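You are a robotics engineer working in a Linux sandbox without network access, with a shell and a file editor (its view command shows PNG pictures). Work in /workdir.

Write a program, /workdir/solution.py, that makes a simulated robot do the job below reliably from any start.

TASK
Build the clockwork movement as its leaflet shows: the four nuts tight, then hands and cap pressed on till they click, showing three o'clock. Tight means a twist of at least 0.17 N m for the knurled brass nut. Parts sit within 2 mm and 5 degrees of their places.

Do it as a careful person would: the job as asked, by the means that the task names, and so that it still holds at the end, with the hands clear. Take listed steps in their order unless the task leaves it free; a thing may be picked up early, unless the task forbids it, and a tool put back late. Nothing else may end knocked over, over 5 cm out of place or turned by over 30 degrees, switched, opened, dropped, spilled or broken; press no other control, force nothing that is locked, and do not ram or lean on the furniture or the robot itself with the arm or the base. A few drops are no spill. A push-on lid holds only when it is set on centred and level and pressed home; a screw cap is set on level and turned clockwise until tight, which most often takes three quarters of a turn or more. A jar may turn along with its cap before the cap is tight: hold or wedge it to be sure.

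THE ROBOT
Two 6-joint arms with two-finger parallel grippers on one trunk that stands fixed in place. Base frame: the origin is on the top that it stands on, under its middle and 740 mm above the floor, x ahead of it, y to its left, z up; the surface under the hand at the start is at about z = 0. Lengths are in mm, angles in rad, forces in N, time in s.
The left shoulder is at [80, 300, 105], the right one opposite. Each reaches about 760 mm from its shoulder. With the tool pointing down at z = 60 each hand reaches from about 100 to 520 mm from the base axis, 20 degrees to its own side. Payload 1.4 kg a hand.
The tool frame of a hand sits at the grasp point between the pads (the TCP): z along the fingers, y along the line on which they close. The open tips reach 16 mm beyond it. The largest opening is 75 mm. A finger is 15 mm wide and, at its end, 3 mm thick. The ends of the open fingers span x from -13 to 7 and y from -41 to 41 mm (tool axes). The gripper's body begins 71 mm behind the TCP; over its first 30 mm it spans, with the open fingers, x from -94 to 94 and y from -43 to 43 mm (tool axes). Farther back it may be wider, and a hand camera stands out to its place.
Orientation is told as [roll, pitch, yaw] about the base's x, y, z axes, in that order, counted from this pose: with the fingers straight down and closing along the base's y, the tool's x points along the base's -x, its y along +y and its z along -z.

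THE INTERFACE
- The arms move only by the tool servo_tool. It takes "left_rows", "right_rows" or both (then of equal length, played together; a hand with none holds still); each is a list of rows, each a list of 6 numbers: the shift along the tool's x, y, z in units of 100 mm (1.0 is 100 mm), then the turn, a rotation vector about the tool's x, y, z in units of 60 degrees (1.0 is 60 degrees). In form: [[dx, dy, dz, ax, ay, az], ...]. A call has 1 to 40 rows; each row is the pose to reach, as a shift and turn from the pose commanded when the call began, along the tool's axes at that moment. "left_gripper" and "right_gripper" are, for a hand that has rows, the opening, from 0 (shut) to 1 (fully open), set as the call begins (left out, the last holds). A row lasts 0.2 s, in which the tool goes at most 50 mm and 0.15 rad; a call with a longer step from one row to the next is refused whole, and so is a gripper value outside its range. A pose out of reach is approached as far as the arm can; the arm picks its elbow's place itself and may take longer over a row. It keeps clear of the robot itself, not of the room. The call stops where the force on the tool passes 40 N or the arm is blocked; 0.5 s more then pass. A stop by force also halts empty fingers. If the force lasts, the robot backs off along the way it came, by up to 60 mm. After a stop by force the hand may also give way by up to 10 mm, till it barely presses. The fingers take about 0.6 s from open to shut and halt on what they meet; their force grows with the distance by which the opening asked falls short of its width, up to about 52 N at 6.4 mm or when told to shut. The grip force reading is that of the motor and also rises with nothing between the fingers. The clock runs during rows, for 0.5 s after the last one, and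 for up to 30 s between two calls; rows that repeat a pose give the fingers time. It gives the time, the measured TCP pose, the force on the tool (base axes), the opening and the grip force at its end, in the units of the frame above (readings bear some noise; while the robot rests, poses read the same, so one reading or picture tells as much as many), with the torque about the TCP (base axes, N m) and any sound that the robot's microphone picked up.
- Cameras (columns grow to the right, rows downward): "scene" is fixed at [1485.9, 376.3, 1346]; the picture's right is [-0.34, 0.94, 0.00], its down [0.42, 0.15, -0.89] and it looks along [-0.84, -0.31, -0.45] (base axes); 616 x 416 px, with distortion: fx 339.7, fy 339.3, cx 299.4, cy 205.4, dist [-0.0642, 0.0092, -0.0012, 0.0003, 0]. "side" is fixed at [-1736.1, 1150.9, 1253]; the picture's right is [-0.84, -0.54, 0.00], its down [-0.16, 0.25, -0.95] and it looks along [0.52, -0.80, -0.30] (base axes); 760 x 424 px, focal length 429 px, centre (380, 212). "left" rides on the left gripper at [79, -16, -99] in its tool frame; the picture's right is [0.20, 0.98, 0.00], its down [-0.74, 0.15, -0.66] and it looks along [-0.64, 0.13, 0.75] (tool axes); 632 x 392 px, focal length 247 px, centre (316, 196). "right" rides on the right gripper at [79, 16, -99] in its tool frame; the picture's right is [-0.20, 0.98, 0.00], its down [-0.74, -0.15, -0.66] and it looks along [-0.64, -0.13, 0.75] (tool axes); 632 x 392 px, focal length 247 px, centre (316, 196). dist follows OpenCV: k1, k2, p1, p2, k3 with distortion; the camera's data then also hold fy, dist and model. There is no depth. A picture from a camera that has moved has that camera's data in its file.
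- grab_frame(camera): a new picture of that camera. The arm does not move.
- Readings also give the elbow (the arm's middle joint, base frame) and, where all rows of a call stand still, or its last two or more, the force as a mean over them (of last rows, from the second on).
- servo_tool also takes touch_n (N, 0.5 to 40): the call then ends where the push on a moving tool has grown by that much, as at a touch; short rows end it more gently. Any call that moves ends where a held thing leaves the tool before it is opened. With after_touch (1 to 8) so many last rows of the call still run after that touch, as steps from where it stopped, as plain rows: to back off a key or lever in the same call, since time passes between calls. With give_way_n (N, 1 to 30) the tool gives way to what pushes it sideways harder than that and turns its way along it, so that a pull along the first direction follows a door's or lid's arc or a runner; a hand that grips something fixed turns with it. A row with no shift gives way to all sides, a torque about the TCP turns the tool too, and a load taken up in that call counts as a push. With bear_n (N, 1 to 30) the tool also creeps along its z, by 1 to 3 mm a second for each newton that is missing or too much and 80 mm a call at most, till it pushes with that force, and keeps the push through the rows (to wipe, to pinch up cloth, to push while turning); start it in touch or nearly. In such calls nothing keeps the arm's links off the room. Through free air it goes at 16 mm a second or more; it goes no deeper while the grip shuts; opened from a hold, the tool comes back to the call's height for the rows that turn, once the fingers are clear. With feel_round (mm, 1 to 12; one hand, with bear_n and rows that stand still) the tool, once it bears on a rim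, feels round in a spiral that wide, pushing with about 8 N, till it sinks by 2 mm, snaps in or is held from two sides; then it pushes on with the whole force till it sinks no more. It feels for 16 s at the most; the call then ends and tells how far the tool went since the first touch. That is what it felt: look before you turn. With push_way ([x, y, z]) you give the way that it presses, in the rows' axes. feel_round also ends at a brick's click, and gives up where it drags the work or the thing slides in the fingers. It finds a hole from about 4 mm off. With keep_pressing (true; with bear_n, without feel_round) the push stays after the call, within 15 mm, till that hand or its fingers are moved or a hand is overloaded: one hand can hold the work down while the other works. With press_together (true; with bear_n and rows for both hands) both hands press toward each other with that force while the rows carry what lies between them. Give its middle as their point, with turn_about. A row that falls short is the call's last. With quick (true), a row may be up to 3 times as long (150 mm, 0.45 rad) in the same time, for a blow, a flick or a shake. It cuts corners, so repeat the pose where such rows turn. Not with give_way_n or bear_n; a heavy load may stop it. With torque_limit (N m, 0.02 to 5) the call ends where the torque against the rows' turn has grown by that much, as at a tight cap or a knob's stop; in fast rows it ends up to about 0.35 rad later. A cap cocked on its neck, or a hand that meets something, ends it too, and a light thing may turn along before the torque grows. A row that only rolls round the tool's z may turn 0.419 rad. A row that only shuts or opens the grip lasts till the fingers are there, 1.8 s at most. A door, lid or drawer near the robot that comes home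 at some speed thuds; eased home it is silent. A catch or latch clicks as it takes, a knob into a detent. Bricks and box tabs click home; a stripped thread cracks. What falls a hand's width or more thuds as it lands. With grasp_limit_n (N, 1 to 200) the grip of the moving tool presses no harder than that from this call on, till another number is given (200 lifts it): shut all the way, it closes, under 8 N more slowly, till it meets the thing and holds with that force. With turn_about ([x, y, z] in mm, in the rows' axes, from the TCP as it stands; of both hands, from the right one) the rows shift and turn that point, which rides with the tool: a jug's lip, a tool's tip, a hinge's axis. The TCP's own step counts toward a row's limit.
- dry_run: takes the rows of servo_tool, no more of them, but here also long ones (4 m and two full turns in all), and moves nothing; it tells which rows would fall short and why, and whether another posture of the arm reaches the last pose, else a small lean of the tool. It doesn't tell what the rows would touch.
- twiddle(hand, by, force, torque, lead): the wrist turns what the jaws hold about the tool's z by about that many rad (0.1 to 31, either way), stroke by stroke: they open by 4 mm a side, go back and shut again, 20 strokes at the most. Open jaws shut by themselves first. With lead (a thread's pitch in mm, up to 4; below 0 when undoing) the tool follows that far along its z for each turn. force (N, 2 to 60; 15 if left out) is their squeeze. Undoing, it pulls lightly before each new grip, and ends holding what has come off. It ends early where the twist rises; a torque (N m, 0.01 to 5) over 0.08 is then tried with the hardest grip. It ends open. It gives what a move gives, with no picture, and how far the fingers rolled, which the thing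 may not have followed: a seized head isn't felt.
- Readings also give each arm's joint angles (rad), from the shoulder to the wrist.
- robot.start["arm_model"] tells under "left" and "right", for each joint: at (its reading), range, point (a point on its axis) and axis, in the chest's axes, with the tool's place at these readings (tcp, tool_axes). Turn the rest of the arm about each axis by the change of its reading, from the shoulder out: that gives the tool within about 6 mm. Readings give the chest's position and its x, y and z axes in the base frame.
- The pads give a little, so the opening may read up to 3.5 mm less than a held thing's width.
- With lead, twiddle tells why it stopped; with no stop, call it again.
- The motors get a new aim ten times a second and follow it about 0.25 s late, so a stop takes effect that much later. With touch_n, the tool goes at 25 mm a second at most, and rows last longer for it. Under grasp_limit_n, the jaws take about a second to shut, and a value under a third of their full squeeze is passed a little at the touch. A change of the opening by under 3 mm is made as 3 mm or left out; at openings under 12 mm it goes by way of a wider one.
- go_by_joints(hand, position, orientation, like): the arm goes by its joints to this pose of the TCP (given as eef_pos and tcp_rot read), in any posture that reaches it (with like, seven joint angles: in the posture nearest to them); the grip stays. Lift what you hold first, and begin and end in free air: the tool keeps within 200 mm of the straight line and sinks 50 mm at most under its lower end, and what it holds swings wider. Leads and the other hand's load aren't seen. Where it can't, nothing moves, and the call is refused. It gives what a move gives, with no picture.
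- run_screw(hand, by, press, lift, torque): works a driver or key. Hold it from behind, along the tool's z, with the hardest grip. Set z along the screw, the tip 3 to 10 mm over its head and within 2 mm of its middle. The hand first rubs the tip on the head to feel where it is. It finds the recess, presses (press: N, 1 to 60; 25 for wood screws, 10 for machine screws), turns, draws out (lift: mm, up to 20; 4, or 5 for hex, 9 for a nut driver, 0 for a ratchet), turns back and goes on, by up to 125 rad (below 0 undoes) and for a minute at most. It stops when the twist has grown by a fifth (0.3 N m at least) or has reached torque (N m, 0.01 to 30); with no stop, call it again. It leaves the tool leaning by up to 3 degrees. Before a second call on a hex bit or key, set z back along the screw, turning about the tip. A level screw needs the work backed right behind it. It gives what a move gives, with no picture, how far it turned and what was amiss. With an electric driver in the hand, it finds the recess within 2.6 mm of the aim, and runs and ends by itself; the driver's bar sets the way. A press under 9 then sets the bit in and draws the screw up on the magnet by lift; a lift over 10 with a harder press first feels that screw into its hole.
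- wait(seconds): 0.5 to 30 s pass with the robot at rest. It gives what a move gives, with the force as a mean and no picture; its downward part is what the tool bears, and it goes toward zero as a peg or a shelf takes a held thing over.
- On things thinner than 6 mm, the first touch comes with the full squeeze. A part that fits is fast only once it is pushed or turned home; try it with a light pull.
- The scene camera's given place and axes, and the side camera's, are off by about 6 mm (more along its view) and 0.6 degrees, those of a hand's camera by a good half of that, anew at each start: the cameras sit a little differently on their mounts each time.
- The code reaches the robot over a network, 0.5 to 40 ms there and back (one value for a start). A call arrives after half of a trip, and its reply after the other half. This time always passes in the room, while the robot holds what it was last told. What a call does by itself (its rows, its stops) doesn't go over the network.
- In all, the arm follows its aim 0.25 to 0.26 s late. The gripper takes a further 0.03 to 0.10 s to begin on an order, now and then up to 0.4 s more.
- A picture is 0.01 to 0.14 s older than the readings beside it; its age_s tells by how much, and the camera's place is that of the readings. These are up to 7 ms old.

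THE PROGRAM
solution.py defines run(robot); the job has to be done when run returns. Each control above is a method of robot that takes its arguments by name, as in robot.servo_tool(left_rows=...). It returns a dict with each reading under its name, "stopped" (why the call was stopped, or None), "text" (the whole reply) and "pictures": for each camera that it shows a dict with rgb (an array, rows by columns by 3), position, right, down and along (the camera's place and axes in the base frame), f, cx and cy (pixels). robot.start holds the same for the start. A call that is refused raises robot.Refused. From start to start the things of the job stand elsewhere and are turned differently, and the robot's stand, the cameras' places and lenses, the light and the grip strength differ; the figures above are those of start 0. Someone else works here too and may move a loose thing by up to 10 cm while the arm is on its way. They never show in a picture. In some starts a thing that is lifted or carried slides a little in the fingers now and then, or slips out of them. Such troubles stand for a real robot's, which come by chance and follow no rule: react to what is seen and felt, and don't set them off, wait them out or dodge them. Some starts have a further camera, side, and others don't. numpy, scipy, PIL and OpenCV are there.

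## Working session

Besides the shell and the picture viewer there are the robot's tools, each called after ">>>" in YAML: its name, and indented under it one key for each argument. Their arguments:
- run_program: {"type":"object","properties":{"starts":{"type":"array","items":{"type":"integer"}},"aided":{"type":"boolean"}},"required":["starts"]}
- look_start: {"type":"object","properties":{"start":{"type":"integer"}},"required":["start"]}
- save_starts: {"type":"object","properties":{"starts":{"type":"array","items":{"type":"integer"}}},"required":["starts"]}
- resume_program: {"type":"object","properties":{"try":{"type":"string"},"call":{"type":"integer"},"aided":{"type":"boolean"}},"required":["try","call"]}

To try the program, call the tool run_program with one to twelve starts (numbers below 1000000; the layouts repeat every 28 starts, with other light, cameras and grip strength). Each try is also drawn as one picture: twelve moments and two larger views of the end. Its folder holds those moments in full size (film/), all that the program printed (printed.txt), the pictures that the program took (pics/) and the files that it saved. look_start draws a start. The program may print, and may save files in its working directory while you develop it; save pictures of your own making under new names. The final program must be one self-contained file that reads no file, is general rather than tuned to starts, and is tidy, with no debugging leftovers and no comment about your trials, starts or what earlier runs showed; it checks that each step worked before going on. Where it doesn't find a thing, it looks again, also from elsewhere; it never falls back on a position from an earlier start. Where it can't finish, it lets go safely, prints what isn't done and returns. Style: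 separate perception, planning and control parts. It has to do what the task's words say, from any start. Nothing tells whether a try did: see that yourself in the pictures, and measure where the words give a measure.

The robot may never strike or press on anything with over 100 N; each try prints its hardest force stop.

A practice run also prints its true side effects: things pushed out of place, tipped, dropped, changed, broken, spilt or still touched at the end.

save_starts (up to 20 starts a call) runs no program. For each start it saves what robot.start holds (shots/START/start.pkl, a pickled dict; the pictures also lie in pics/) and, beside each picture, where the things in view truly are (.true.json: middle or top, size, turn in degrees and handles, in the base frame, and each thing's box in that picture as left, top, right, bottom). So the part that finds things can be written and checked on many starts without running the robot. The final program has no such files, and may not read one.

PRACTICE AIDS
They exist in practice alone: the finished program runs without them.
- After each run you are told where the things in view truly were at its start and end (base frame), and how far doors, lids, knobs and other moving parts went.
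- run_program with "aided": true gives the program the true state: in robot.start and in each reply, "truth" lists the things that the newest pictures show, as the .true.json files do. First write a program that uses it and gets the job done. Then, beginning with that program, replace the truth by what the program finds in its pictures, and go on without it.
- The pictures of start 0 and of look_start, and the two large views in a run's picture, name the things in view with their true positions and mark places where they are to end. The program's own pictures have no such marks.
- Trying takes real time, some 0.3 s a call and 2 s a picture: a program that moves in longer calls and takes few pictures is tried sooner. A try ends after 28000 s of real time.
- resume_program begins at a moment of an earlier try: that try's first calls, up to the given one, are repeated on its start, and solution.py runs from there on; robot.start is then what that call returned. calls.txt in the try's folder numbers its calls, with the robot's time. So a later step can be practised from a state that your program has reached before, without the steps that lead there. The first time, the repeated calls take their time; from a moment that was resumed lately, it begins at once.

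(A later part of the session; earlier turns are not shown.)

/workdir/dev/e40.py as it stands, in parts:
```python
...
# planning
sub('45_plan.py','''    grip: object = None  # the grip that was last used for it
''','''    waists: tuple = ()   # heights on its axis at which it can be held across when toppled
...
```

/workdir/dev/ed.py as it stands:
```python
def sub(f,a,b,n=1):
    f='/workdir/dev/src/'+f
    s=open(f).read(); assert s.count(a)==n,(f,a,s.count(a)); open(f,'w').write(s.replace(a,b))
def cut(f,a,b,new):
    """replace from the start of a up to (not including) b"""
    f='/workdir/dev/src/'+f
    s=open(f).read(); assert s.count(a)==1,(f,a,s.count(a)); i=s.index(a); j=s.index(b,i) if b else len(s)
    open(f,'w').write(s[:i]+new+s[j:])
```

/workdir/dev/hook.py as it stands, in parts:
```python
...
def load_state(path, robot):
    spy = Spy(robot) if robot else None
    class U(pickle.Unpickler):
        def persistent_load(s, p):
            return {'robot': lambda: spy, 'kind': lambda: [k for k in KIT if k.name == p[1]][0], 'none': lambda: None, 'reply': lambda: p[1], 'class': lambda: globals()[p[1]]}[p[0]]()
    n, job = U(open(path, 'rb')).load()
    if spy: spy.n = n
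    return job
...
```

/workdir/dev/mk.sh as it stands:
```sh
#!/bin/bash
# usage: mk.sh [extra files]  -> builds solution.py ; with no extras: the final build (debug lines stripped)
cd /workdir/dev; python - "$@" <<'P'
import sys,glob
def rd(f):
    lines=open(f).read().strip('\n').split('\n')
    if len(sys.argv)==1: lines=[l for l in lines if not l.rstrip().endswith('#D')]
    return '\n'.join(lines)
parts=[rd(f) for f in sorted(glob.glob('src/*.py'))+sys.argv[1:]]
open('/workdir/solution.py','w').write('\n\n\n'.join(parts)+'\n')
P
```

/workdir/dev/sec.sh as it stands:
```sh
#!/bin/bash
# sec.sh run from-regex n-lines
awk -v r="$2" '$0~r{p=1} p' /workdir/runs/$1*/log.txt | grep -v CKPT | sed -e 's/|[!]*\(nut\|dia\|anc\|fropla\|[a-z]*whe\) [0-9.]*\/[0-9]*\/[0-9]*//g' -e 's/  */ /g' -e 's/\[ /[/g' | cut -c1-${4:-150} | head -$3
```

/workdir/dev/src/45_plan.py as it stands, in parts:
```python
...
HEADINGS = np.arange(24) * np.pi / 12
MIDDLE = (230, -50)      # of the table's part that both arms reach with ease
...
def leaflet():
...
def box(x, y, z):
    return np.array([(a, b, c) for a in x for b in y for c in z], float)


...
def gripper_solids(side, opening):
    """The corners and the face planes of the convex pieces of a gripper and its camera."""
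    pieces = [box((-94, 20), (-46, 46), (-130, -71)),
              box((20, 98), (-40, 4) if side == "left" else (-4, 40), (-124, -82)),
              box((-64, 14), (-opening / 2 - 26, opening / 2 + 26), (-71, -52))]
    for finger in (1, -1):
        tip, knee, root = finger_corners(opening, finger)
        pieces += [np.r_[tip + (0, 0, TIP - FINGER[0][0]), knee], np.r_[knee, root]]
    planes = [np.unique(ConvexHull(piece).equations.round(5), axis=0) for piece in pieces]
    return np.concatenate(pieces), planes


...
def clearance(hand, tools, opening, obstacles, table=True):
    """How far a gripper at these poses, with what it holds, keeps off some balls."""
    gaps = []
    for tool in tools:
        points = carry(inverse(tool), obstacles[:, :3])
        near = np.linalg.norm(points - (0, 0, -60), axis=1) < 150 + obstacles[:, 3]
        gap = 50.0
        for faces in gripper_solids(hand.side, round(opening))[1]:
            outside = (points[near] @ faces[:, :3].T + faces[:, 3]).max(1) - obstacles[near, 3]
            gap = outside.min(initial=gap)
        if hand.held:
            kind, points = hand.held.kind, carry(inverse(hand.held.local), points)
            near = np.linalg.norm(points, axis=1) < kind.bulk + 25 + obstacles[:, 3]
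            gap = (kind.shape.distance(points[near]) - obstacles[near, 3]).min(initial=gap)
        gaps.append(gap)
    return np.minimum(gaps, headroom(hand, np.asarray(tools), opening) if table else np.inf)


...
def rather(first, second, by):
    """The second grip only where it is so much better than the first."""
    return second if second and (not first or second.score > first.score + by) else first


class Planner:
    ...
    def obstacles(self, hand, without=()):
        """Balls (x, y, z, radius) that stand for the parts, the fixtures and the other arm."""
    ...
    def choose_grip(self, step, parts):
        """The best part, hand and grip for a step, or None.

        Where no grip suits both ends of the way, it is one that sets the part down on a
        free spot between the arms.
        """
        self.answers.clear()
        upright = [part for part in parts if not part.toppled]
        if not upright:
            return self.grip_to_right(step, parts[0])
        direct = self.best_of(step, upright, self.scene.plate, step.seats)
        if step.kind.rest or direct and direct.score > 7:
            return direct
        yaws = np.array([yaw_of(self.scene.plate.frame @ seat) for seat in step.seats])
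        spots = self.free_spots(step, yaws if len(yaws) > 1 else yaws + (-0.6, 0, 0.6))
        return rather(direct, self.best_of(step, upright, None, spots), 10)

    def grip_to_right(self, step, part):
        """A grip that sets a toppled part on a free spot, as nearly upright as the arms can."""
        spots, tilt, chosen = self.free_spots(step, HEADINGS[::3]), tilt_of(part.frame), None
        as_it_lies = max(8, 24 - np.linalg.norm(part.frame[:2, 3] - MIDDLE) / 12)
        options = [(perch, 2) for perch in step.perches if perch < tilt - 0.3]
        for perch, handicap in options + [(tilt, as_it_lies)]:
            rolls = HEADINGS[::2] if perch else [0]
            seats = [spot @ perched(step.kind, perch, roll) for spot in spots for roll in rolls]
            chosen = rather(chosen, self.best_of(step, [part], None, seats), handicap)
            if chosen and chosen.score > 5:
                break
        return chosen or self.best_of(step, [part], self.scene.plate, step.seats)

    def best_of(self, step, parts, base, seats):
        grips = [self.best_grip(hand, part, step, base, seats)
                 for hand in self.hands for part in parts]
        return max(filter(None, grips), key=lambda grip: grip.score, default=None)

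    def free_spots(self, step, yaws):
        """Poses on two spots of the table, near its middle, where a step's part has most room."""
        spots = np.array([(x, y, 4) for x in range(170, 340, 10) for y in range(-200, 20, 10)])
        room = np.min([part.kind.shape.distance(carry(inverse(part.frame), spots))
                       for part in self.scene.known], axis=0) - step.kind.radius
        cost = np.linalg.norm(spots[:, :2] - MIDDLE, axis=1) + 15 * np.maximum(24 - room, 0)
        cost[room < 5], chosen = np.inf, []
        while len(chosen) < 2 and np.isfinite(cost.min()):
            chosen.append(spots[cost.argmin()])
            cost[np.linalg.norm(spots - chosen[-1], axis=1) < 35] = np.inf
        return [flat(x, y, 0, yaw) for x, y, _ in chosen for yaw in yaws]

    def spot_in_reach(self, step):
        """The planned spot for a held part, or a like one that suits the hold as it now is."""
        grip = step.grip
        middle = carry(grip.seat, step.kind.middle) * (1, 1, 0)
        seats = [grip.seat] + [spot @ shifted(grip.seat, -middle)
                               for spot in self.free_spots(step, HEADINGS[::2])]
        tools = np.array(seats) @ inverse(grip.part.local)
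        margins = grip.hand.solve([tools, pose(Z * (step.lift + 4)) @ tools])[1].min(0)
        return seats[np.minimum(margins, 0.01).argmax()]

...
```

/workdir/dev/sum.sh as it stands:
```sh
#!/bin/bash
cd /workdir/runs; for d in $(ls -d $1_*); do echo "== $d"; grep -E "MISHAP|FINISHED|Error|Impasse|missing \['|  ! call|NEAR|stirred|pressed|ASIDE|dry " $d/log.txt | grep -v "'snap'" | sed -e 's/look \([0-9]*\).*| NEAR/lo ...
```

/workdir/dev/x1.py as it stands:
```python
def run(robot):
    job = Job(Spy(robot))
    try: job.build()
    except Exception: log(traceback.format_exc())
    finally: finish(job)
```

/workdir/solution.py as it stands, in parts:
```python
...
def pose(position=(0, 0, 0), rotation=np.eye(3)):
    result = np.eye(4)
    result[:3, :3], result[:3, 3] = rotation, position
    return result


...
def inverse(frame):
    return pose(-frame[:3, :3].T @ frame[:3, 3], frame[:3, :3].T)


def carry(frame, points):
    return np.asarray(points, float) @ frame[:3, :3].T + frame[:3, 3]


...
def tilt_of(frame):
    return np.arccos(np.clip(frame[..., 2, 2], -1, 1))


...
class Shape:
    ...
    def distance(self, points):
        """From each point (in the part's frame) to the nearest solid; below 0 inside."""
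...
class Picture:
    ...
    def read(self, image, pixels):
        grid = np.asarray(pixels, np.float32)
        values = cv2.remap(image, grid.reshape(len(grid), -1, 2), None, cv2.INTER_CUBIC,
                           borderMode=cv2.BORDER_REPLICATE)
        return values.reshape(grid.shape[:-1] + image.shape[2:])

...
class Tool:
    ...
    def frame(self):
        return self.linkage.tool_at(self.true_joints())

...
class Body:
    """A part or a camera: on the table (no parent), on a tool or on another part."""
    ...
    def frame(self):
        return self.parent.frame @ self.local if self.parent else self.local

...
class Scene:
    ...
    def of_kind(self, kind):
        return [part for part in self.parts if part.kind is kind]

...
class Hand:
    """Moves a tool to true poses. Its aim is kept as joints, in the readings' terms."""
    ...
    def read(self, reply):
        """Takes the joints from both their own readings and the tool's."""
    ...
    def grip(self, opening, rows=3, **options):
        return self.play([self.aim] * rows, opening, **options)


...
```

```bash
cd /workdir/dev; cat > t45.py <<'E'
# grips chosen for all steps from survey states
exec(open(sys.argv[1] if (sys:=__import__('sys')) else '').read())
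def log(*a): pass
Body.upset=False
Hand.is_clear=lambda s,p: True
for run in sys.argv[2:]:
    for k in range(1,14):
        try: job=load_state('/workdir/runs/035_start%s/ck_s%d.pkl'%(run,k-1),None)
        except FileNotFoundError: break
        step=leaflet()[k]; loose=[p for p in job.scene.of_kind(step.kind) if p.parent is None]
        t0=time.time(); g=job.planner.choose_grip(step,loose)
        print(run,step.kind.name,g and g.note,flush=True)
E
cp ../solution.py /tmp/before.py
python - <<'E'
from ed import *
sub('45_plan.py','''    pieces = [box((-94, 20), (-46, 46), (-130, -71)),
''','''    pieces = [box((-94, 20), (-46, 46), (-130, -71)), box((-86, -2), (-42, 42), (-255, -130)),
''')
sub('45_plan.py','"""The corners and the face planes of the convex pieces of a gripper and its camera."""','"""The corners and face planes of the convex pieces of a gripper, its wrist and camera."""')
sub('45_plan.py',"near = np.linalg.norm(points - (0, 0, -60), axis=1) < 150 + obstacles[:, 3]","near = np.hypot(points[:, 0], points[:, 1]) < 130 + obstacles[:, 3]")
sub('45_plan.py',"        gap = 50.0\n","        near &= (points[:, 2] < 60 + obstacles[:, 3]) & (points[:, 2] > -280 - obstacles[:, 3])\n        gap = 50.0\n")
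sub('45_plan.py','''        spots = self.free_spots(step, yaws if len(yaws) > 1 else yaws + (-0.6, 0, 0.6))
        return rather(direct, self.best_of(step, upright, None, spots), 10)
''','''        spots = self.free_spots(step, yaws if len(yaws) > 1 else yaws + (-0.6, 0, 0.6))
        seats = [spot @ pose(step.kind.middle * (-1, -1, 0)) for spot in spots]
        return rather(direct, self.best_of(step, upright, None, seats), 10)
''')
sub('45_plan.py',"spots, tilt, chosen = self.free_spots(step, HEADINGS[::3]), tilt_of(part.frame), None","spots, tilt, chosen = self.free_spots(step, HEADINGS[::3], part), tilt_of(part.frame), None")
cut('45_plan.py','    def free_spots(self, step, yaws):','        cost = np.linalg.norm(spots[:, :2] - MIDDLE','''    def free_spots(self, step, yaws, moved=None):
        """Poses on two spots near the table's middle that leave most room round a step's part."""
        spots = np.array([(x, y, 4) for x in range(170, 340, 10) for y in range(-200, 20, 10)])
        room = np.min([part.kind.shape.distance(carry(inverse(part.frame), spots))
                       for part in self.scene.known if part is not moved], axis=0)
        room -= np.linalg.norm((step.kind.skin - step.kind.middle)[:, :2], axis=1).max()
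''')
sub('45_plan.py',"for spot in self.free_spots(step, HEADINGS[::2])]","for spot in self.free_spots(step, HEADINGS[::2], grip.part)]")
E
./mk.sh hook.py x1.py; (time python t45.py /tmp/before.py 228 240 241 245 246 > /tmp/b.txt) 2>&1 | grep real & (time python t45.py ../solution.py 228 240 241 245 246 > /tmp/a.txt) 2>&1 | grep real; wait; wc -l /tmp/a.txt; diff /tmp/b.txt /tmp/a.txt
```

```text
real	1m2.869s
real	1m4.591s
65 /tmp/a.txt
```

```bash
cd /workdir/dev; cat > t46.py <<'E'
exec(open(__import__('sys').argv[1]).read())
def log(*a): pass
Hand.is_clear=lambda s,p: True
job=load_state('/workdir/runs/039_start243/ck_f299.pkl',None)
for step in job.steps[11:]:
    p=job.scene.of_kind(step.kind)[0]
    if p.toppled:
        g=job.planner.choose_grip(step,[p]); print(step.kind.name,p.frame[:3,3],g and g.note)
E
python t46.py /tmp/before.py; python t46.py ../solution.py; awk 'length>100 && !/#D$/' src/*.py
```

```text
hour hand [ 262.17 -173.74    7.77] right ASIDE room 2.9 lean 34/40 score 4.5 tilt 173 -> 102 tip [-3. -2.  4.]
hour hand [ 262.17 -173.74    7.77] right ASIDE room 2.9 lean 34/40 score 3.5 tilt 173 -> 102 tip [-3. -2.  4.]
```

>>> run_program:
  starts: [227,242,243,244,247,250,251,252,253,254,255,256]
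  aided: true

```text
start 227: the program ran to its end; ended at 1327 s after 992 calls; force stops 0; side effects: none; picture: runs/040_start227/film.png
truly, at the start (base frame, mm): clock back plate middle [318.0, 111.0, 59.0], turned -86.0 degrees; great wheel middle [180.0, 311.0, 37.0], turned -92.0 degrees; minute wheel middle [279.0, 354.0, 37.0], turned -92.0 degrees; small wheel middle [275.0, 260.0, 37.0], turned -92.0 degrees; escape wheel middle [365.0, 348.0, 37.0], turned -92.0 degrees; blue steel anchor middle [361.0, 258.0, 37.0], turned -92.0 degrees; clock front plate middle [383.0, -248.0, 21.0], turned -84.0 degrees; clock dial middle [380.0, -82.0, 6.0], turned -83.0 degrees; plate rest middle [383.0, -248.0, 7.0], turned -84.0 degrees; peg board middle [265.0, 307.0, 15.0], turned -92.0 degrees; wick pin middle [411.0, 487.0, 66.0], turned -90.0 degrees; wick pin block middle [410.0, 510.0, 20.0], turned 0.0 degrees; wick pin middle [412.0, 535.0, 66.0], turned -90.0 degrees; wooden wick bridge middle [260.0, 490.0, 9.0], turned -4.0 degrees; clockwork leaflet middle [574.0, 95.0, 133.0], turned -90.0 degrees; candle mould foot middle [265.0, 635.0, 13.0], turned -90.0 degrees
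truly, at the end (base frame, mm): clock back plate middle [318.0, 111.0, 59.0], turned -87.0 degrees; great wheel middle [269.0, 108.0, 50.0], turned -87.0 degrees; minute wheel middle [318.0, 111.0, 50.0], turned -159.0 degrees; small wheel middle [344.0, 140.0, 50.0], turned -176.0 degrees; escape wheel middle [366.0, 114.0, 50.0], turned -87.0 degrees; blue steel anchor middle [389.0, 115.0, 50.0], turned -86.0 degrees; clock front plate middle [318.0, 111.0, 85.0], turned -86.0 degrees; clock dial middle [322.0, 111.0, 88.0], turned -87.0 degrees; knurled brass nut middle [395.0, 168.0, 88.0], turned 22.0 degrees; knurled brass nut middle [401.0, 64.0, 88.0], turned -130.0 degrees; knurled brass nut middle [241.0, 54.0, 88.0], turned 152.0 degrees; short hour hand middle [319.0, 95.0, 97.0], turned -86.0 degrees; long minute hand middle [343.0, 112.0, 106.0], turned -87.0 degrees; domed brass cap middle [318.0, 111.0, 117.0], turned -18.0 degrees; peg board middle [265.0, 308.0, 15.0], turned -92.0 degrees; wooden wick bridge middle [260.0, 490.0, 9.0], turned -4.0 degrees
The movement is built.

start 242: the program ran to its end; ended at 1324 s after 1059 calls; force stops 0; side effects: none; picture: runs/040_start242/film.png
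truly, at the start (base frame, mm): clock back plate middle [291.0, 105.0, 59.0], turned -82.0 degrees; great wheel middle [218.0, 331.0, 37.0], turned -86.0 degrees; minute wheel middle [312.0, 384.0, 37.0], turned -86.0 degrees; small wheel middle [318.0, 290.0, 37.0], turned -86.0 degrees; escape wheel middle [398.0, 387.0, 37.0], turned -86.0 degrees; blue steel anchor middle [403.0, 297.0, 37.0], turned -86.0 degrees; clock front plate middle [430.0, -263.0, 21.0], turned -65.0 degrees; clock dial middle [379.0, -82.0, 6.0], turned -86.0 degrees; plate rest middle [430.0, -263.0, 7.0], turned -65.0 degrees; peg board middle [303.0, 336.0, 15.0], turned -86.0 degrees; wick pin middle [411.0, 487.0, 66.0], turned -90.0 degrees; wick pin block middle [410.0, 510.0, 20.0], turned 0.0 degrees; wick pin middle [412.0, 535.0, 66.0], turned -90.0 degrees; wooden wick bridge middle [260.0, 490.0, 9.0], turned -4.0 degrees; clockwork leaflet middle [574.0, 95.0, 133.0], turned -90.0 degrees; candle mould foot middle [265.0, 635.0, 13.0], turned -90.0 degrees
truly, at the end (base frame, mm): clock back plate middle [291.0, 105.0, 59.0], turned -82.0 degrees; great wheel middle [243.0, 98.0, 50.0], turned -142.0 degrees; minute wheel middle [291.0, 105.0, 50.0], turned -154.0 degrees; small wheel middle [315.0, 135.0, 50.0], turned -84.0 degrees; escape wheel middle [338.0, 111.0, 50.0], turned -86.0 degrees; clock front plate middle [292.0, 105.0, 85.0], turned -82.0 degrees; clock dial middle [296.0, 106.0, 88.0], turned -82.0 degrees; knurled brass nut middle [363.0, 167.0, 89.0], turned -32.0 degrees; knurled brass nut middle [219.0, 42.0, 88.0], turned -48.0 degrees; short hour hand middle [293.0, 89.0, 97.0], turned -81.0 degrees; long minute hand middle [316.0, 108.0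, 106.0], turned -82.0 degrees; domed brass cap middle [291.0, 105.0, 117.0], turned -114.0 degrees; peg board middle [303.0, 337.0, 15.0], turned -86.0 degrees; wick pin middle [411.0, 487.0, 66.0], turned -90.0 degrees; wooden wick bridge middle [260.0, 490.0, 9.0], turned -4.0 degrees; wick pin middle [412.0, 535.0, 66.0], turned -90.0 degrees
dial: it is not where it was
The movement is built.

start 243: the program ran to its end; ended at 1472 s after 1133 calls; force stops 0; side effects: none; picture: runs/040_start243/film.png
truly, at the start (base frame, mm): clock back plate middle [326.0, 59.0, 59.0], turned -94.0 degrees; great wheel middle [261.0, 266.0, 37.0], turned -91.0 degrees; minute wheel middle [359.0, 312.0, 37.0], turned -91.0 degrees; small wheel middle [358.0, 218.0, 37.0], turned -91.0 degrees; escape wheel middle [445.0, 309.0, 37.0], turned -91.0 degrees; blue steel anchor middle [443.0, 219.0, 37.0], turned -91.0 degrees; clock front plate middle [405.0, -310.0, 21.0], turned -65.0 degrees; clock dial middle [444.0, -129.0, 6.0], turned -78.0 degrees; knurled brass nut middle [140.0, -259.0, 7.0], turned -107.0 degrees; plate rest middle [405.0, -310.0, 7.0], turned -65.0 degrees; peg board middle [346.0, 265.0, 15.0], turned -91.0 degrees; wick pin middle [461.0, 437.0, 66.0], turned -90.0 degrees; wooden wick bridge middle [310.0, 440.0, 9.0], turned -4.0 degrees; wick pin block middle [460.0, 460.0, 20.0], turned 0.0 degrees; wick pin middle [462.0, 485.0, 66.0], turned -90.0 degrees; candle mould foot middle [315.0, 585.0, 13.0], turned -90.0 degrees
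truly, at the end (base frame, mm): clock back plate middle [326.0, 59.0, 59.0], turned -94.0 degrees; great wheel middle [278.0, 62.0, 50.0], turned -155.0 degrees; minute wheel middle [326.0, 59.0, 50.0], turned -168.0 degrees; small wheel middle [356.0, 84.0, 50.0], turned 176.0 degrees; escape wheel middle [374.0, 56.0, 50.0], turned -94.0 degrees; blue steel anchor middle [398.0, 55.0, 50.0], turned -95.0 degrees; clock front plate middle [327.0, 59.0, 85.0], turned -94.0 degrees; clock dial middle [331.0, 59.0, 88.0], turned -93.0 degrees; knurled brass nut middle [409.0, 106.0, 88.0], turned -164.0 degrees; knurled brass nut middle [250.0, 116.0, 89.0], turned -66.0 degrees; knurled brass nut middle [403.0, 2.0, 88.0], turned 6.0 degrees; knurled brass nut middle [243.0, 13.0, 88.0], turned 54.0 degrees; short hour hand middle [324.0, 43.0, 97.0], turned -97.0 degrees; long minute hand middle [352.0, 57.0, 106.0], turned -94.0 degrees; domed brass cap middle [326.0, 59.0, 117.0], turned -48.0 degrees; wooden wick bridge middle [310.0, 440.0, 9.0], turned -4.0 degrees
anchor: something is in the fingers' way
dial: stopped in row 7 (right hand): the held thing left the tool; the commanded pose is now the measured one
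Not done: hour hand turned.

start 244: the program ran to its end; ended at 1344 s after 1097 calls; force stops 0; side effects: none; picture: runs/040_start244/film.png
truly, at the start (base frame, mm): clock back plate middle [341.0, 105.0, 59.0], turned -85.0 degrees; great wheel middle [185.0, 318.0, 37.0], turned -81.0 degrees; minute wheel middle [273.0, 379.0, 37.0], turned -81.0 degrees; small wheel middle [288.0, 286.0, 37.0], turned -81.0 degrees; escape wheel middle [359.0, 390.0, 37.0], turned -81.0 degrees; blue steel anchor middle [372.0, 301.0, 37.0], turned -81.0 degrees; clock front plate middle [397.0, -259.0, 21.0], turned -102.0 degrees; clock dial middle [384.0, -82.0, 6.0], turned -74.0 degrees; plate rest middle [397.0, -259.0, 7.0], turned -102.0 degrees; peg board middle [269.0, 331.0, 15.0], turned -81.0 degrees; wick pin middle [411.0, 487.0, 66.0], turned -90.0 degrees; wick pin block middle [410.0, 510.0, 20.0], turned 0.0 degrees; wick pin middle [412.0, 535.0, 66.0], turned -90.0 degrees; wooden wick bridge middle [260.0, 490.0, 9.0], turned -4.0 degrees; clockwork leaflet middle [574.0, 95.0, 133.0], turned -90.0 degrees; candle mould foot middle [265.0, 635.0, 13.0], turned -90.0 degrees
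truly, at the end (base frame, mm): clock back plate middle [341.0, 105.0, 59.0], turned -85.0 degrees; great wheel middle [293.0, 101.0, 50.0], turned -84.0 degrees; minute wheel middle [341.0, 105.0, 50.0], turned -158.0 degrees; small wheel middle [366.0, 135.0, 50.0], turned 5.0 degrees; escape wheel middle [389.0, 109.0, 50.0], turned -85.0 degrees; blue steel anchor middle [412.0, 112.0, 50.0], turned -84.0 degrees; clock front plate middle [341.0, 105.0, 85.0], turned -85.0 degrees; clock dial middle [346.0, 105.0, 88.0], turned -85.0 degrees; knurled brass nut middle [416.0, 164.0, 88.0], turned 24.0 degrees; knurled brass nut middle [426.0, 61.0, 88.0], turned 9.0 degrees; knurled brass nut middle [266.0, 46.0, 89.0], turned -133.0 degrees; short hour hand middle [343.0, 89.0, 97.0], turned -84.0 degrees; long minute hand middle [366.0, 107.0, 106.0], turned -85.0 degrees; domed brass cap middle [341.0, 105.0, 117.0], turned -78.0 degrees; peg board middle [269.0, 331.0, 15.0], turned -81.0 degrees; wooden wick bridge middle [260.0, 490.0, 9.0], turned -4.0 degrees
The movement is built.

start 247: the program ran to its end; ended at 1428 s after 878 calls; force stops 0; side effects: none; picture: runs/040_start247/film.png
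truly, at the start (base frame, mm): clock back plate middle [384.0, 70.0, 59.0], turned -89.0 degrees; great wheel middle [201.0, 271.0, 37.0], turned -91.0 degrees; minute wheel middle [299.0, 316.0, 37.0], turned -91.0 degrees; small wheel middle [297.0, 222.0, 37.0], turned -91.0 degrees; escape wheel middle [385.0, 312.0, 37.0], turned -91.0 degrees; blue steel anchor middle [382.0, 222.0, 37.0], turned -91.0 degrees; clock front plate middle [432.0, -300.0, 21.0], turned -86.0 degrees; clock dial middle [444.0, -130.0, 6.0], turned -81.0 degrees; plate rest middle [432.0, -300.0, 7.0], turned -86.0 degrees; wick pin middle [461.0, 437.0, 66.0], turned -90.0 degrees; peg board middle [286.0, 269.0, 15.0], turned -91.0 degrees; wooden wick bridge middle [310.0, 440.0, 9.0], turned -4.0 degrees; wick pin block middle [460.0, 460.0, 20.0], turned 0.0 degrees; wick pin middle [462.0, 485.0, 66.0], turned -90.0 degrees; candle mould foot middle [315.0, 585.0, 13.0], turned -90.0 degrees; clockwork leaflet middle [624.0, 45.0, 133.0], turned -90.0 degrees
truly, at the end (base frame, mm): clock back plate middle [384.0, 70.0, 59.0], turned -89.0 degrees; great wheel middle [336.0, 69.0, 50.0], turned -150.0 degrees; minute wheel middle [385.0, 70.0, 50.0], turned -93.0 degrees; small wheel middle [411.0, 98.0, 50.0], turned -89.0 degrees; escape wheel middle [432.0, 71.0, 50.0], turned -90.0 degrees; blue steel anchor middle [455.0, 71.0, 50.0], turned -88.0 degrees; clock front plate middle [385.0, 70.0, 85.0], turned -89.0 degrees; clock dial middle [390.0, 70.0, 87.0], turned -89.0 degrees; knurled brass nut middle [463.0, 123.0, 88.0], turned -20.0 degrees; knurled brass nut middle [465.0, 19.0, 88.0], turned -79.0 degrees; knurled brass nut middle [305.0, 16.0, 88.0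], turned -90.0 degrees; short hour hand middle [385.0, 53.0, 97.0], turned -88.0 degrees; long minute hand middle [410.0, 69.0, 106.0], turned -91.0 degrees; domed brass cap middle [384.0, 70.0, 117.0], turned -69.0 degrees; wooden wick bridge middle [310.0, 440.0, 9.0], turned -4.0 degrees; peg board middle [286.0, 269.0, 15.0], turned -91.0 degrees
minute wheel: it is not where it was
The movement is built.

start 250: the program ran to its end; ended at 1342 s after 1004 calls; force stops 0; side effects: none; picture: runs/040_start250/film.png
truly, at the start (base frame, mm): clock back plate middle [288.0, 113.0, 59.0], turned -90.0 degrees; great wheel middle [239.0, 310.0, 37.0], turned -87.0 degrees; minute wheel middle [333.0, 362.0, 37.0], turned -87.0 degrees; small wheel middle [338.0, 268.0, 37.0], turned -87.0 degrees; escape wheel middle [419.0, 364.0, 37.0], turned -87.0 degrees; blue steel anchor middle [423.0, 275.0, 37.0], turned -87.0 degrees; clock front plate middle [416.0, -258.0, 21.0], turned -68.0 degrees; clock dial middle [391.0, -86.0, 6.0], turned -86.0 degrees; plate rest middle [416.0, -258.0, 7.0], turned -68.0 degrees; peg board middle [324.0, 314.0, 15.0], turned -87.0 degrees; wick pin middle [411.0, 487.0, 66.0], turned -90.0 degrees; wick pin block middle [410.0, 510.0, 20.0], turned 0.0 degrees; wick pin middle [412.0, 535.0, 66.0], turned -90.0 degrees; wooden wick bridge middle [260.0, 490.0, 9.0], turned -4.0 degrees; clockwork leaflet middle [574.0, 95.0, 133.0], turned -90.0 degrees; candle mould foot middle [265.0, 635.0, 13.0], turned -90.0 degrees
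truly, at the end (base frame, mm): clock back plate middle [288.0, 113.0, 59.0], turned -90.0 degrees; great wheel middle [239.0, 113.0, 50.0], turned -151.0 degrees; minute wheel middle [288.0, 113.0, 50.0], turned -162.0 degrees; small wheel middle [316.0, 141.0, 50.0], turned -180.0 degrees; escape wheel middle [336.0, 113.0, 50.0], turned -91.0 degrees; blue steel anchor middle [359.0, 113.0, 50.0], turned -90.0 degrees; clock front plate middle [288.0, 113.0, 85.0], turned -90.0 degrees; clock dial middle [292.0, 113.0, 88.0], turned -90.0 degrees; knurled brass nut middle [368.0, 165.0, 88.0], turned 2.0 degrees; knurled brass nut middle [368.0, 61.0, 88.0], turned -37.0 degrees; knurled brass nut middle [208.0, 61.0, 88.0], turned -46.0 degrees; short hour hand middle [288.0, 97.0, 97.0], turned -91.0 degrees; long minute hand middle [313.0, 113.0, 106.0], turned -91.0 degrees; domed brass cap middle [288.0, 113.0, 117.0], turned -15.0 degrees; wooden wick bridge middle [260.0, 490.0, 9.0], turned -4.0 degrees; wick pin middle [411.0, 487.0, 66.0], turned -90.0 degrees
cap: it is not where it was
The movement is built.

start 251: the program ran to its end; ended at 1558 s after 1275 calls; force stops 0; side effects: none; picture: runs/040_start251/film.png
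truly, at the start (base frame, mm): clock back plate middle [322.0, 95.0, 59.0], turned -91.0 degrees; great wheel middle [197.0, 310.0, 37.0], turned -97.0 degrees; minute wheel middle [299.0, 345.0, 37.0], turned -97.0 degrees; small wheel middle [288.0, 252.0, 37.0], turned -97.0 degrees; escape wheel middle [384.0, 333.0, 37.0], turned -97.0 degrees; blue steel anchor middle [373.0, 243.0, 37.0], turned -97.0 degrees; clock front plate middle [409.0, -266.0, 21.0], turned -77.0 degrees; clock dial middle [383.0, -73.0, 6.0], turned -85.0 degrees; plate rest middle [409.0, -266.0, 7.0], turned -77.0 degrees; peg board middle [282.0, 300.0, 15.0], turned -97.0 degrees; wick pin middle [411.0, 487.0, 66.0], turned -90.0 degrees; wick pin block middle [410.0, 510.0, 20.0], turned 0.0 degrees; wick pin middle [412.0, 535.0, 66.0], turned -90.0 degrees; wooden wick bridge middle [260.0, 490.0, 9.0], turned -4.0 degrees; clockwork leaflet middle [574.0, 95.0, 133.0], turned -90.0 degrees; candle mould foot middle [265.0, 635.0, 13.0], turned -90.0 degrees
truly, at the end (base frame, mm): clock back plate middle [322.0, 95.0, 59.0], turned -91.0 degrees; great wheel middle [274.0, 96.0, 50.0], turned -91.0 degrees; minute wheel middle [322.0, 95.0, 50.0], turned -164.0 degrees; small wheel middle [350.0, 122.0, 50.0], turned -91.0 degrees; escape wheel middle [371.0, 94.0, 50.0], turned -90.0 degrees; blue steel anchor middle [394.0, 94.0, 50.0], turned -90.0 degrees; clock front plate middle [322.0, 95.0, 85.0], turned -91.0 degrees; clock dial middle [326.0, 95.0, 88.0], turned -91.0 degrees; knurled brass nut middle [403.0, 146.0, 88.0], turned -122.0 degrees; knurled brass nut middle [401.0, 42.0, 89.0], turned -120.0 degrees; knurled brass nut middle [241.0, 44.0,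 88.0], turned -34.0 degrees; short hour hand middle [322.0, 79.0, 97.0], turned -89.0 degrees; long minute hand middle [348.0, 95.0, 106.0], turned -89.0 degrees; domed brass cap middle [322.0, 95.0, 117.0], turned -67.0 degrees; peg board middle [281.0, 300.0, 15.0], turned -97.0 degrees; wooden wick bridge middle [260.0, 490.0, 9.0], turned -4.0 degrees
minute hand: it does not go on its pin
minute hand: it does not go on its pin
The movement is built.

start 252: the program ran to its end; ended at 1422 s after 1300 calls; force stops 0; side effects: none; picture: runs/040_start252/film.png
truly, at the start (base frame, mm): clock back plate middle [326.0, 107.0, 59.0], turned -92.0 degrees; great wheel middle [206.0, 297.0, 37.0], turned -84.0 degrees; minute wheel middle [298.0, 354.0, 37.0], turned -84.0 degrees; small wheel middle [307.0, 261.0, 37.0], turned -84.0 degrees; escape wheel middle [383.0, 361.0, 37.0], turned -84.0 degrees; blue steel anchor middle [392.0, 271.0, 37.0], turned -84.0 degrees; clock front plate middle [394.0, -245.0, 21.0], turned -98.0 degrees; clock dial middle [394.0, -79.0, 6.0], turned -78.0 degrees; plate rest middle [394.0, -245.0, 7.0], turned -98.0 degrees; peg board middle [291.0, 306.0, 15.0], turned -84.0 degrees; wick pin middle [411.0, 487.0, 66.0], turned -90.0 degrees; wick pin block middle [410.0, 510.0, 20.0], turned 0.0 degrees; wick pin middle [412.0, 535.0, 66.0], turned -90.0 degrees; wooden wick bridge middle [260.0, 490.0, 9.0], turned -4.0 degrees; clockwork leaflet middle [574.0, 95.0, 133.0], turned -90.0 degrees; candle mould foot middle [265.0, 635.0, 13.0], turned -90.0 degrees
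truly, at the end (base frame, mm): clock back plate middle [326.0, 108.0, 59.0], turned -92.0 degrees; great wheel middle [277.0, 110.0, 50.0], turned -152.0 degrees; minute wheel middle [326.0, 108.0, 50.0], turned -165.0 degrees; small wheel middle [355.0, 134.0, 50.0], turned -92.0 degrees; escape wheel middle [374.0, 106.0, 50.0], turned -92.0 degrees; blue steel anchor middle [397.0, 105.0, 50.0], turned -92.0 degrees; clock front plate middle [326.0, 108.0, 85.0], turned -92.0 degrees; clock dial middle [331.0, 107.0, 88.0], turned -92.0 degrees; knurled brass nut middle [408.0, 157.0, 89.0], turned 12.0 degrees; knurled brass nut middle [404.0, 53.0, 88.0], turned -23.0 degrees; knurled brass nut middle [244.0, 59.0, 88.0], turned 147.0 degrees; short hour hand middle [326.0, 91.0, 97.0], turned -89.0 degrees; long minute hand middle [351.0, 107.0, 106.0], turned -92.0 degrees; domed brass cap middle [326.0, 108.0, 117.0], turned -18.0 degrees; peg board middle [290.0, 307.0, 15.0], turned -84.0 degrees; wick pin middle [411.0, 487.0, 66.0], turned -90.0 degrees
The movement is built.

start 253: the program ran to its end; ended at 2158 s after 1089 calls; force stops 0; side effects: none; picture: runs/040_start253/film.png
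truly, at the start (base frame, mm): clock back plate middle [269.0, 108.0, 59.0], turned -86.0 degrees; great wheel middle [204.0, 340.0, 37.0], turned -92.0 degrees; minute wheel middle [303.0, 384.0, 37.0], turned -92.0 degrees; small wheel middle [300.0, 290.0, 37.0], turned -92.0 degrees; escape wheel middle [389.0, 379.0, 37.0], turned -92.0 degrees; blue steel anchor middle [385.0, 289.0, 37.0], turned -92.0 degrees; clock front plate middle [367.0, -256.0, 21.0], turned -104.0 degrees; clock dial middle [375.0, -74.0, 6.0], turned -91.0 degrees; plate rest middle [367.0, -256.0, 7.0], turned -104.0 degrees; peg board middle [289.0, 337.0, 15.0], turned -92.0 degrees; wick pin middle [411.0, 487.0, 66.0], turned -90.0 degrees; wick pin block middle [410.0, 510.0, 20.0], turned 0.0 degrees; wick pin middle [412.0, 535.0, 66.0], turned -90.0 degrees; wooden wick bridge middle [260.0, 490.0, 9.0], turned -4.0 degrees; clockwork leaflet middle [574.0, 95.0, 133.0], turned -90.0 degrees; candle mould foot middle [265.0, 635.0, 13.0], turned -90.0 degrees
truly, at the end (base frame, mm): clock back plate middle [270.0, 107.0, 59.0], turned -85.0 degrees; great wheel middle [221.0, 104.0, 50.0], turned 155.0 degrees; minute wheel middle [270.0, 108.0, 50.0], turned -157.0 degrees; small wheel middle [295.0, 137.0, 50.0], turned -86.0 degrees; escape wheel middle [318.0, 111.0, 50.0], turned -88.0 degrees; blue steel anchor middle [341.0, 113.0, 50.0], turned -85.0 degrees; clock front plate middle [270.0, 107.0, 85.0], turned -85.0 degrees; clock dial middle [375.0, -74.0, 6.0], turned -91.0 degrees; knurled brass nut middle [186.0, 152.0, 89.0], turned -156.0 degrees; short hour hand middle [269.0, -117.0, 5.0], turned -67.0 degrees; long minute hand middle [193.0,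 -14.0, 4.0], turned -114.0 degrees; domed brass cap middle [226.0, -76.0, 6.0], turned -106.0 degrees; peg board middle [289.0, 337.0, 15.0], turned -92.0 degrees; wooden wick bridge middle [260.0, 490.0, 9.0], turned -4.0 degrees; wick pin middle [412.0, 535.0, 66.0], turned -90.0 degrees; plate rest middle [365.0, -257.0, 7.0], turned -102.0 degrees
nut: stopped in row 9 (right hand): the held thing left the tool; the commanded pose is now the measured one
Giving up: the nut is still not tight.
Not done: nut not tight, nut not fitted, dial not fitted, hour hand not fitted, minute hand not fitted, cap not fitted.

start 254: the program ran to its end; ended at 1296 s after 1057 calls; force stops 0; side effects: none; picture: runs/040_start254/film.png
truly, at the start (base frame, mm): clock back plate middle [292.0, 96.0, 59.0], turned -92.0 degrees; great wheel middle [226.0, 324.0, 37.0], turned -92.0 degrees; minute wheel middle [324.0, 369.0, 37.0], turned -92.0 degrees; small wheel middle [321.0, 275.0, 37.0], turned -92.0 degrees; escape wheel middle [410.0, 364.0, 37.0], turned -92.0 degrees; blue steel anchor middle [407.0, 274.0, 37.0], turned -92.0 degrees; clock front plate middle [434.0, -259.0, 21.0], turned -102.0 degrees; clock dial middle [380.0, -103.0, 6.0], turned -90.0 degrees; plate rest middle [434.0, -259.0, 7.0], turned -102.0 degrees; peg board middle [311.0, 322.0, 15.0], turned -92.0 degrees; wick pin middle [411.0, 487.0, 66.0], turned -90.0 degrees; wick pin block middle [410.0, 510.0, 20.0], turned 0.0 degrees; wick pin middle [412.0, 535.0, 66.0], turned -90.0 degrees; wooden wick bridge middle [260.0, 490.0, 9.0], turned -4.0 degrees; clockwork leaflet middle [574.0, 95.0, 133.0], turned -90.0 degrees; candle mould foot middle [265.0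, 635.0, 13.0], turned -90.0 degrees
truly, at the end (base frame, mm): clock back plate middle [292.0, 96.0, 59.0], turned -92.0 degrees; great wheel middle [244.0, 98.0, 50.0], turned -157.0 degrees; minute wheel middle [292.0, 96.0, 50.0], turned -164.0 degrees; small wheel middle [321.0, 123.0, 50.0], turned -92.0 degrees; escape wheel middle [340.0, 94.0, 50.0], turned -92.0 degrees; blue steel anchor middle [363.0, 94.0, 50.0], turned -92.0 degrees; clock front plate middle [292.0, 97.0, 85.0], turned -92.0 degrees; clock dial middle [296.0, 97.0, 88.0], turned -92.0 degrees; knurled brass nut middle [370.0, 42.0, 88.0], turned -87.0 degrees; knurled brass nut middle [214.0, 151.0, 89.0], turned -41.0 degrees; knurled brass nut middle [374.0, 146.0, 89.0], turned -5.0 degrees; short hour hand middle [292.0, 80.0, 97.0], turned -91.0 degrees; long minute hand middle [317.0, 96.0, 106.0], turned -91.0 degrees; domed brass cap middle [292.0, 96.0, 117.0], turned 86.0 degrees; peg board middle [310.0, 323.0, 15.0], turned -92.0 degrees; wick pin middle [411.0, 487.0, 66.0], turned -90.0 degrees
The movement is built.

start 255: the program ran to its end; ended at 1366 s after 1127 calls; force stops 0; side effects: none; picture: runs/040_start255/film.png
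truly, at the start (base frame, mm): clock back plate middle [318.0, 111.0, 59.0], turned -86.0 degrees; great wheel middle [180.0, 311.0, 37.0], turned -92.0 degrees; minute wheel middle [279.0, 354.0, 37.0], turned -92.0 degrees; small wheel middle [275.0, 260.0, 37.0], turned -92.0 degrees; escape wheel middle [365.0, 348.0, 37.0], turned -92.0 degrees; blue steel anchor middle [361.0, 258.0, 37.0], turned -92.0 degrees; clock front plate middle [383.0, -248.0, 21.0], turned -84.0 degrees; clock dial middle [380.0, -82.0, 6.0], turned -83.0 degrees; plate rest middle [383.0, -248.0, 7.0], turned -84.0 degrees; peg board middle [265.0, 307.0, 15.0], turned -92.0 degrees; wick pin middle [411.0, 487.0, 66.0], turned -90.0 degrees; wick pin block middle [410.0, 510.0, 20.0], turned 0.0 degrees; wick pin middle [412.0, 535.0, 66.0], turned -90.0 degrees; wooden wick bridge middle [260.0, 490.0, 9.0], turned -4.0 degrees; clockwork leaflet middle [574.0, 95.0, 133.0], turned -90.0 degrees; candle mould foot middle [265.0, 635.0, 13.0], turned -90.0 degrees
truly, at the end (base frame, mm): clock back plate middle [318.0, 111.0, 59.0], turned -86.0 degrees; great wheel middle [269.0, 108.0, 50.0], turned -86.0 degrees; minute wheel middle [318.0, 111.0, 50.0], turned -158.0 degrees; small wheel middle [343.0, 139.0, 50.0], turned -179.0 degrees; escape wheel middle [366.0, 114.0, 50.0], turned -87.0 degrees; blue steel anchor middle [389.0, 116.0, 50.0], turned -86.0 degrees; clock front plate middle [318.0, 111.0, 85.0], turned -86.0 degrees; clock dial middle [322.0, 111.0, 88.0], turned -86.0 degrees; knurled brass nut middle [394.0, 168.0, 88.0], turned -30.0 degrees; knurled brass nut middle [234.0, 157.0, 89.0], turned -65.0 degrees; knurled brass nut middle [401.0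, 64.0, 88.0], turned -41.0 degrees; knurled brass nut middle [241.0, 54.0, 88.0], turned 141.0 degrees; short hour hand middle [319.0, 94.0, 97.0], turned -87.0 degrees; long minute hand middle [343.0, 112.0, 106.0], turned -87.0 degrees; domed brass cap middle [318.0, 111.0, 117.0], turned -15.0 degrees; peg board middle [265.0, 307.0, 15.0], turned -92.0 degrees
nut: right hand out of reach, approached as far as the arm can
nut: right hand out of reach, approached as far as the arm can
The movement is built.

start 256: the program ran to its end; ended at 1361 s after 1074 calls; force stops 0; side effects: none; picture: runs/040_start256/film.png
truly, at the start (base frame, mm): clock back plate middle [307.0, 107.0, 59.0], turned -89.0 degrees; great wheel middle [210.0, 303.0, 37.0], turned -76.0 degrees; minute wheel middle [293.0, 372.0, 37.0], turned -76.0 degrees; small wheel middle [316.0, 281.0, 37.0], turned -76.0 degrees; escape wheel middle [377.0, 391.0, 37.0], turned -76.0 degrees; blue steel anchor middle [398.0, 304.0, 37.0], turned -76.0 degrees; clock front plate middle [338.0, -268.0, 21.0], turned -94.0 degrees; clock dial middle [394.0, -79.0, 6.0], turned -78.0 degrees; plate rest middle [338.0, -268.0, 7.0], turned -94.0 degrees; peg board middle [293.0, 324.0, 15.0], turned -76.0 degrees; wick pin middle [411.0, 487.0, 66.0], turned -90.0 degrees; wick pin block middle [410.0, 510.0, 20.0], turned 0.0 degrees; wick pin middle [412.0, 535.0, 66.0], turned -90.0 degrees; wooden wick bridge middle [260.0, 490.0, 9.0], turned -4.0 degrees; clockwork leaflet middle [574.0, 95.0, 133.0], turned -90.0 degrees; candle mould foot middle [265.0, 635.0, 13.0], turned -90.0 degrees
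truly, at the end (base frame, mm): clock back plate middle [307.0, 107.0, 59.0], turned -89.0 degrees; great wheel middle [259.0, 106.0, 50.0], turned -149.0 degrees; minute wheel middle [308.0, 107.0, 50.0], turned -162.0 degrees; small wheel middle [335.0, 134.0, 50.0], turned -89.0 degrees; escape wheel middle [355.0, 108.0, 50.0], turned -89.0 degrees; blue steel anchor middle [379.0, 108.0, 50.0], turned -89.0 degrees; clock front plate middle [308.0, 107.0, 85.0], turned -89.0 degrees; clock dial middle [312.0, 107.0, 87.0], turned -89.0 degrees; knurled brass nut middle [386.0, 160.0, 88.0], turned -121.0 degrees; knurled brass nut middle [388.0, 56.0, 88.0], turned 44.0 degrees; knurled brass nut middle [228.0, 53.0, 88.0], turned -107.0 degrees; short hour hand middle [308.0, 90.0, 97.0], turned -88.0 degrees; long minute hand middle [333.0, 106.0, 106.0], turned -92.0 degrees; domed brass cap middle [307.0, 107.0, 117.0], turned -77.0 degrees; peg board middle [292.0, 324.0, 15.0], turned -76.0 degrees; wick pin middle [411.0, 487.0, 66.0], turned -90.0 degrees
cap: it is not where it was
The movement is built.
```

```bash
cd /workdir/dev; ./sum.sh 040_start253 30 | cut -c1-170; grep -n "^nut\|FOUND\|site\|pose\|tighten\|nut at" ../runs/040_start253/log.txt | cut -c1-150 | head -50
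```

```text
173:nut left  room 9.0 lean 0/0 score 17.3 [ 119. -106.   -0.]
192:  tighten left stroke 3.36 tilt 0.00
211:    nut at [79.86 51.86 80.25] turned 38.2 True
241:nut left  room 9.0 lean 0/0 score 15.2 [ 164. -155.    0.]
260:  tighten left stroke 3.36 tilt 0.00
279:    nut at [ 79.99 -51.95  79.96] turned 38.1 True
299:nut right  room 8.5 lean 18/18 score 12.4 [ 204. -293.    0.]
307:      ! call 709 stopped in row 9 (right hand): the held thing left the tool; the commanded pose is now the measured one []
308:MISHAP 709 nut stopped in row 9 (right hand): the held thing left the tool; the commanded pose is now the measured one
321:      pose [ 258. -226.    5.] tilt 2 218 0.70 [0.77, 0.79, 0.76, 0.77, 0.75]
322:      pose [ 260. -229.    7.] tilt 60 49 0.39 [0.5, 0.5, 0.51, 0.38, 0.26]
323:      pose [ 258. -227.    9.] tilt 177 199 0.54 [0.59, 0.58, 0.55, 0.56, 0.59]
324:      pose [ 258. -226.    4.] tilt 0 231 0.70 [0.78, 0.79, 0.76, 0.78, 0.76]
340:nut right  room 7.6 lean 18/19 score 11.5 [ 258. -226.   -1.]
369:  tighten left stroke 3.36 tilt 0.00
391:    nut at [-79.55  51.8   77.59] turned 57.1 False
392:  tighten left stroke 3.36 tilt 0.00
414:    nut at [-79.67  51.78  78.04] turned 57.1 False
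415:  tighten left stroke 3.36 tilt 0.00
437:    nut at [-79.71  51.76  78.49] turned 57.1 False
438:  tighten left stroke 3.36 tilt 0.00
460:    nut at [-79.55  51.59  78.43] turned 57.1 False
461:  tighten left stroke 3.36 tilt 0.00
483:    nut at [-79.77  51.81  78.84] turned 57.1 False
484:  tighten left stroke 3.36 tilt 0.00
506:    nut at [-79.53  51.61  77.93] turned 57.1 Falsels: cannot access '040_start253_*': No such file or directory
```

```bash
cd /workdir/dev; ./sec.sh 040_start243 "^hour" 45 190; tail -5 ../runs/040_start243/log.txt | cut -c1-200
```

```text
hour hand right room 3.8 lean 18/18 score 9.1 [326. -136. -0.]
 travel 997 spare 0.2 [1.5 2.3 3.3 | 0.7 -0.6 0.1]
 look 998 right bacpla 0.54/167/9|minhan 0.61/60/45|houhan 0.73/117/5|cap 0.75/68/4
 settle 1000 [-0.1 -0. -0.3]
 at grip [-0.2 -0.1 1.2 | 0.4 0.0 -0.0]
 width 14.6 [0.2 0.2 -0.0 | 0.4 -0.0 0.0]
 look 1005 right held [0.7 0.1 -0.9 | 0.7 -1.8 -1.0]|houhan 0.60/82/0|bacpla 0.51/170/2|minhan 0.69/83/32|cap 0.75/68/1
 true: hourha [323, -156, 21, -99, 1]
 travel 1009 spare 2.0 [-0.3 -0.7 -5.2 | -0.6 1.1 0.1]
 look 1010 right held [0.4 0.3 -1.8 | -0.4 -6.2 -2.5]|houhan 0.55/81/2|bacpla 0.58/138/11
 true: hourha [327, 41, 130, -94, 4]
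 settle 1013 [-1.6 0.6 0.4] [-0.5 -0.9 -1.1] [0.5 -0.1 0.4]
 gate 1014 t 1340 [-0.5 -0.5 19.3 | -0.0 0.1 -0.2] F [0.5 1. 0. ] w 14.6
 lowered 1016 t 1343 [-0.9 -0.4 17.0 | 0.8 -0.5 -0.2] F [-1.6 -1.2 0.7] w 14.6
 look 1018 right held [0.7 0.7 -2.2 | -0.1 -7.0 -2.4]|houhan 0.59/81/4|bacpla 0.68/127/5
 true: hourha [324, 43, 114, -96, 5]
 stirred 1020 t 1352 [-2.3 -0.1 9.4 | 0.2 0.8 -0.2] F [0.8 0.6 -0.1] w 14.6
 lowered 1022 t 1355 [-2.2 0.1 4.4 | 1.0 0.2 -0.3] F [-0.6 0.8 2.6] w 14.6
 look 1023 right held [0.5 0.3 -1.9 | 0.1 -8.0 -1.7]|houhan 0.70/73/6|bacpla 0.62/140/8
 true: hourha [324, 43, 101, -97, 4]
 seated 1023 t 1355 [-1.0 -0.3 4.3 | 1.7 -0.7 -1.1] F [-0.6 0.8 2.6] w 14.6
 push 1024 4 [0.1 -0.4 -0.3 | -0.1 0.2 0.0] [0.1 0.7 2.6] 14.6
 push 1025 8 [0.3 -0.2 -2.1 | -0.1 0.3 0.0] [1.1 1.1 7.9] 14.6
 push 1026 12 [-0.2 -0.1 -3.6 | -0.5 0.5 0.1] [-0.2 -0.8 9.3] 14.6
 ! call 1027 None [('heard', 'snap')]
 push 1027 16 [-0.1 -0.4 -4.7 | -0.6 0.4 0.2] [-0.7 -1.1 12.3] 14.6
 look 1032 right bacpla 0.61/157/5|houhan 0.70/106/10
 true: hourha [324, 43, 97, -97, 0]
 released 1032 t 1367 [-0.4 -0.5 0.8 | 1.3 -1.1 -2.8] F [-3.9 -4.8 -2.2] w 27.8
minute hand left room 4.0 lean 9/9 score 10.6 [216. -93. 0.]
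 travel 1066 spare 2.0 [0.8 0.2 0.5 | 0.0 0.4 0.1]
 look 1067 left minhan 0.83/130/14|cap 0.89/67/1
 settle 1071 [-2.1 1.2 -2.1] [0.5 -1.5 2.4] [0.1 0.4 0.4]
 at grip [0.7 0.1 3.3 | -0.4 -0.3 0.2]
 width 11.9 [0.5 0.3 -1.0 | -0.2 -0.4 -0.0]
 look 1076 left held [0.9 0.2 -2.0 | -0.6 -2.1 1.0]|minhan 0.73/86/1|cap 0.83/68/1
 true: minutha [245, -95, 19, -94, 1]
 travel 1080 spare 2.0 [-0.1 1.0 -3.7 | 0.6 0.7 0.1]
 look 1081 left held [0.8 0.2 -1.9 | -0.2 -2.4 1.3]|minhan 0.63/84/1|bacpla 0.68/152/7|houhan 0.86/93/9|!!cap 0.00/0/0
 true: minutha [350, 57, 130, -95, 2]
 settle 1084 [0.4 0.6 0.5] [-0. 0.7 -0.2] [0. 0.1 0.8]
 gate 1085 t 1406 [0.2 0.5 8.6 | 0.1 -0.2 0.1] F [1. -0.6 0. ] w 11.9
 lowered 1087 t 1410 [0.2 0.6 1.4 | -0.2 -0.5 0.2] F [1.5 -0.7 4.4] w 11.9
 look 1088 left held [1.8 -0.2 -2.9 | 0.0 -2.5 1.4]|minhan 0.72/78/12|bacpla 0.67/127/2|houhan 0.69/46/7|!!cap 0.00/0/0
 true: minutha [352, 57, 107, -94, 1]
    push 1126 24 [ -0.5   0.3  -4.0 |  0.1   0.6   0.1] [-0.9  0.1 21.3] 12.4
    look 1131 left bacpla 0.74/79/8|fropla 0.69/232/5|dia 0.79/137/2|minhan 0.66/61/16|houhan 0.72/94/3|grewhe 0.46/77/3|!!anc 0.40/38/1|!!minwhe 0.38/78/5|smawhe 0.48/106/2|!!escwhe 0.40/61/2|nut 0.6
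    released 1131 t 1467 [ -0.1  -0.4   0.8 | -1.0   0.3  -0.8] F [-1.  -0.3 -0.7] w 25.4
CKPT s13 call 1131
FINISHED ['hour hand turned']
```

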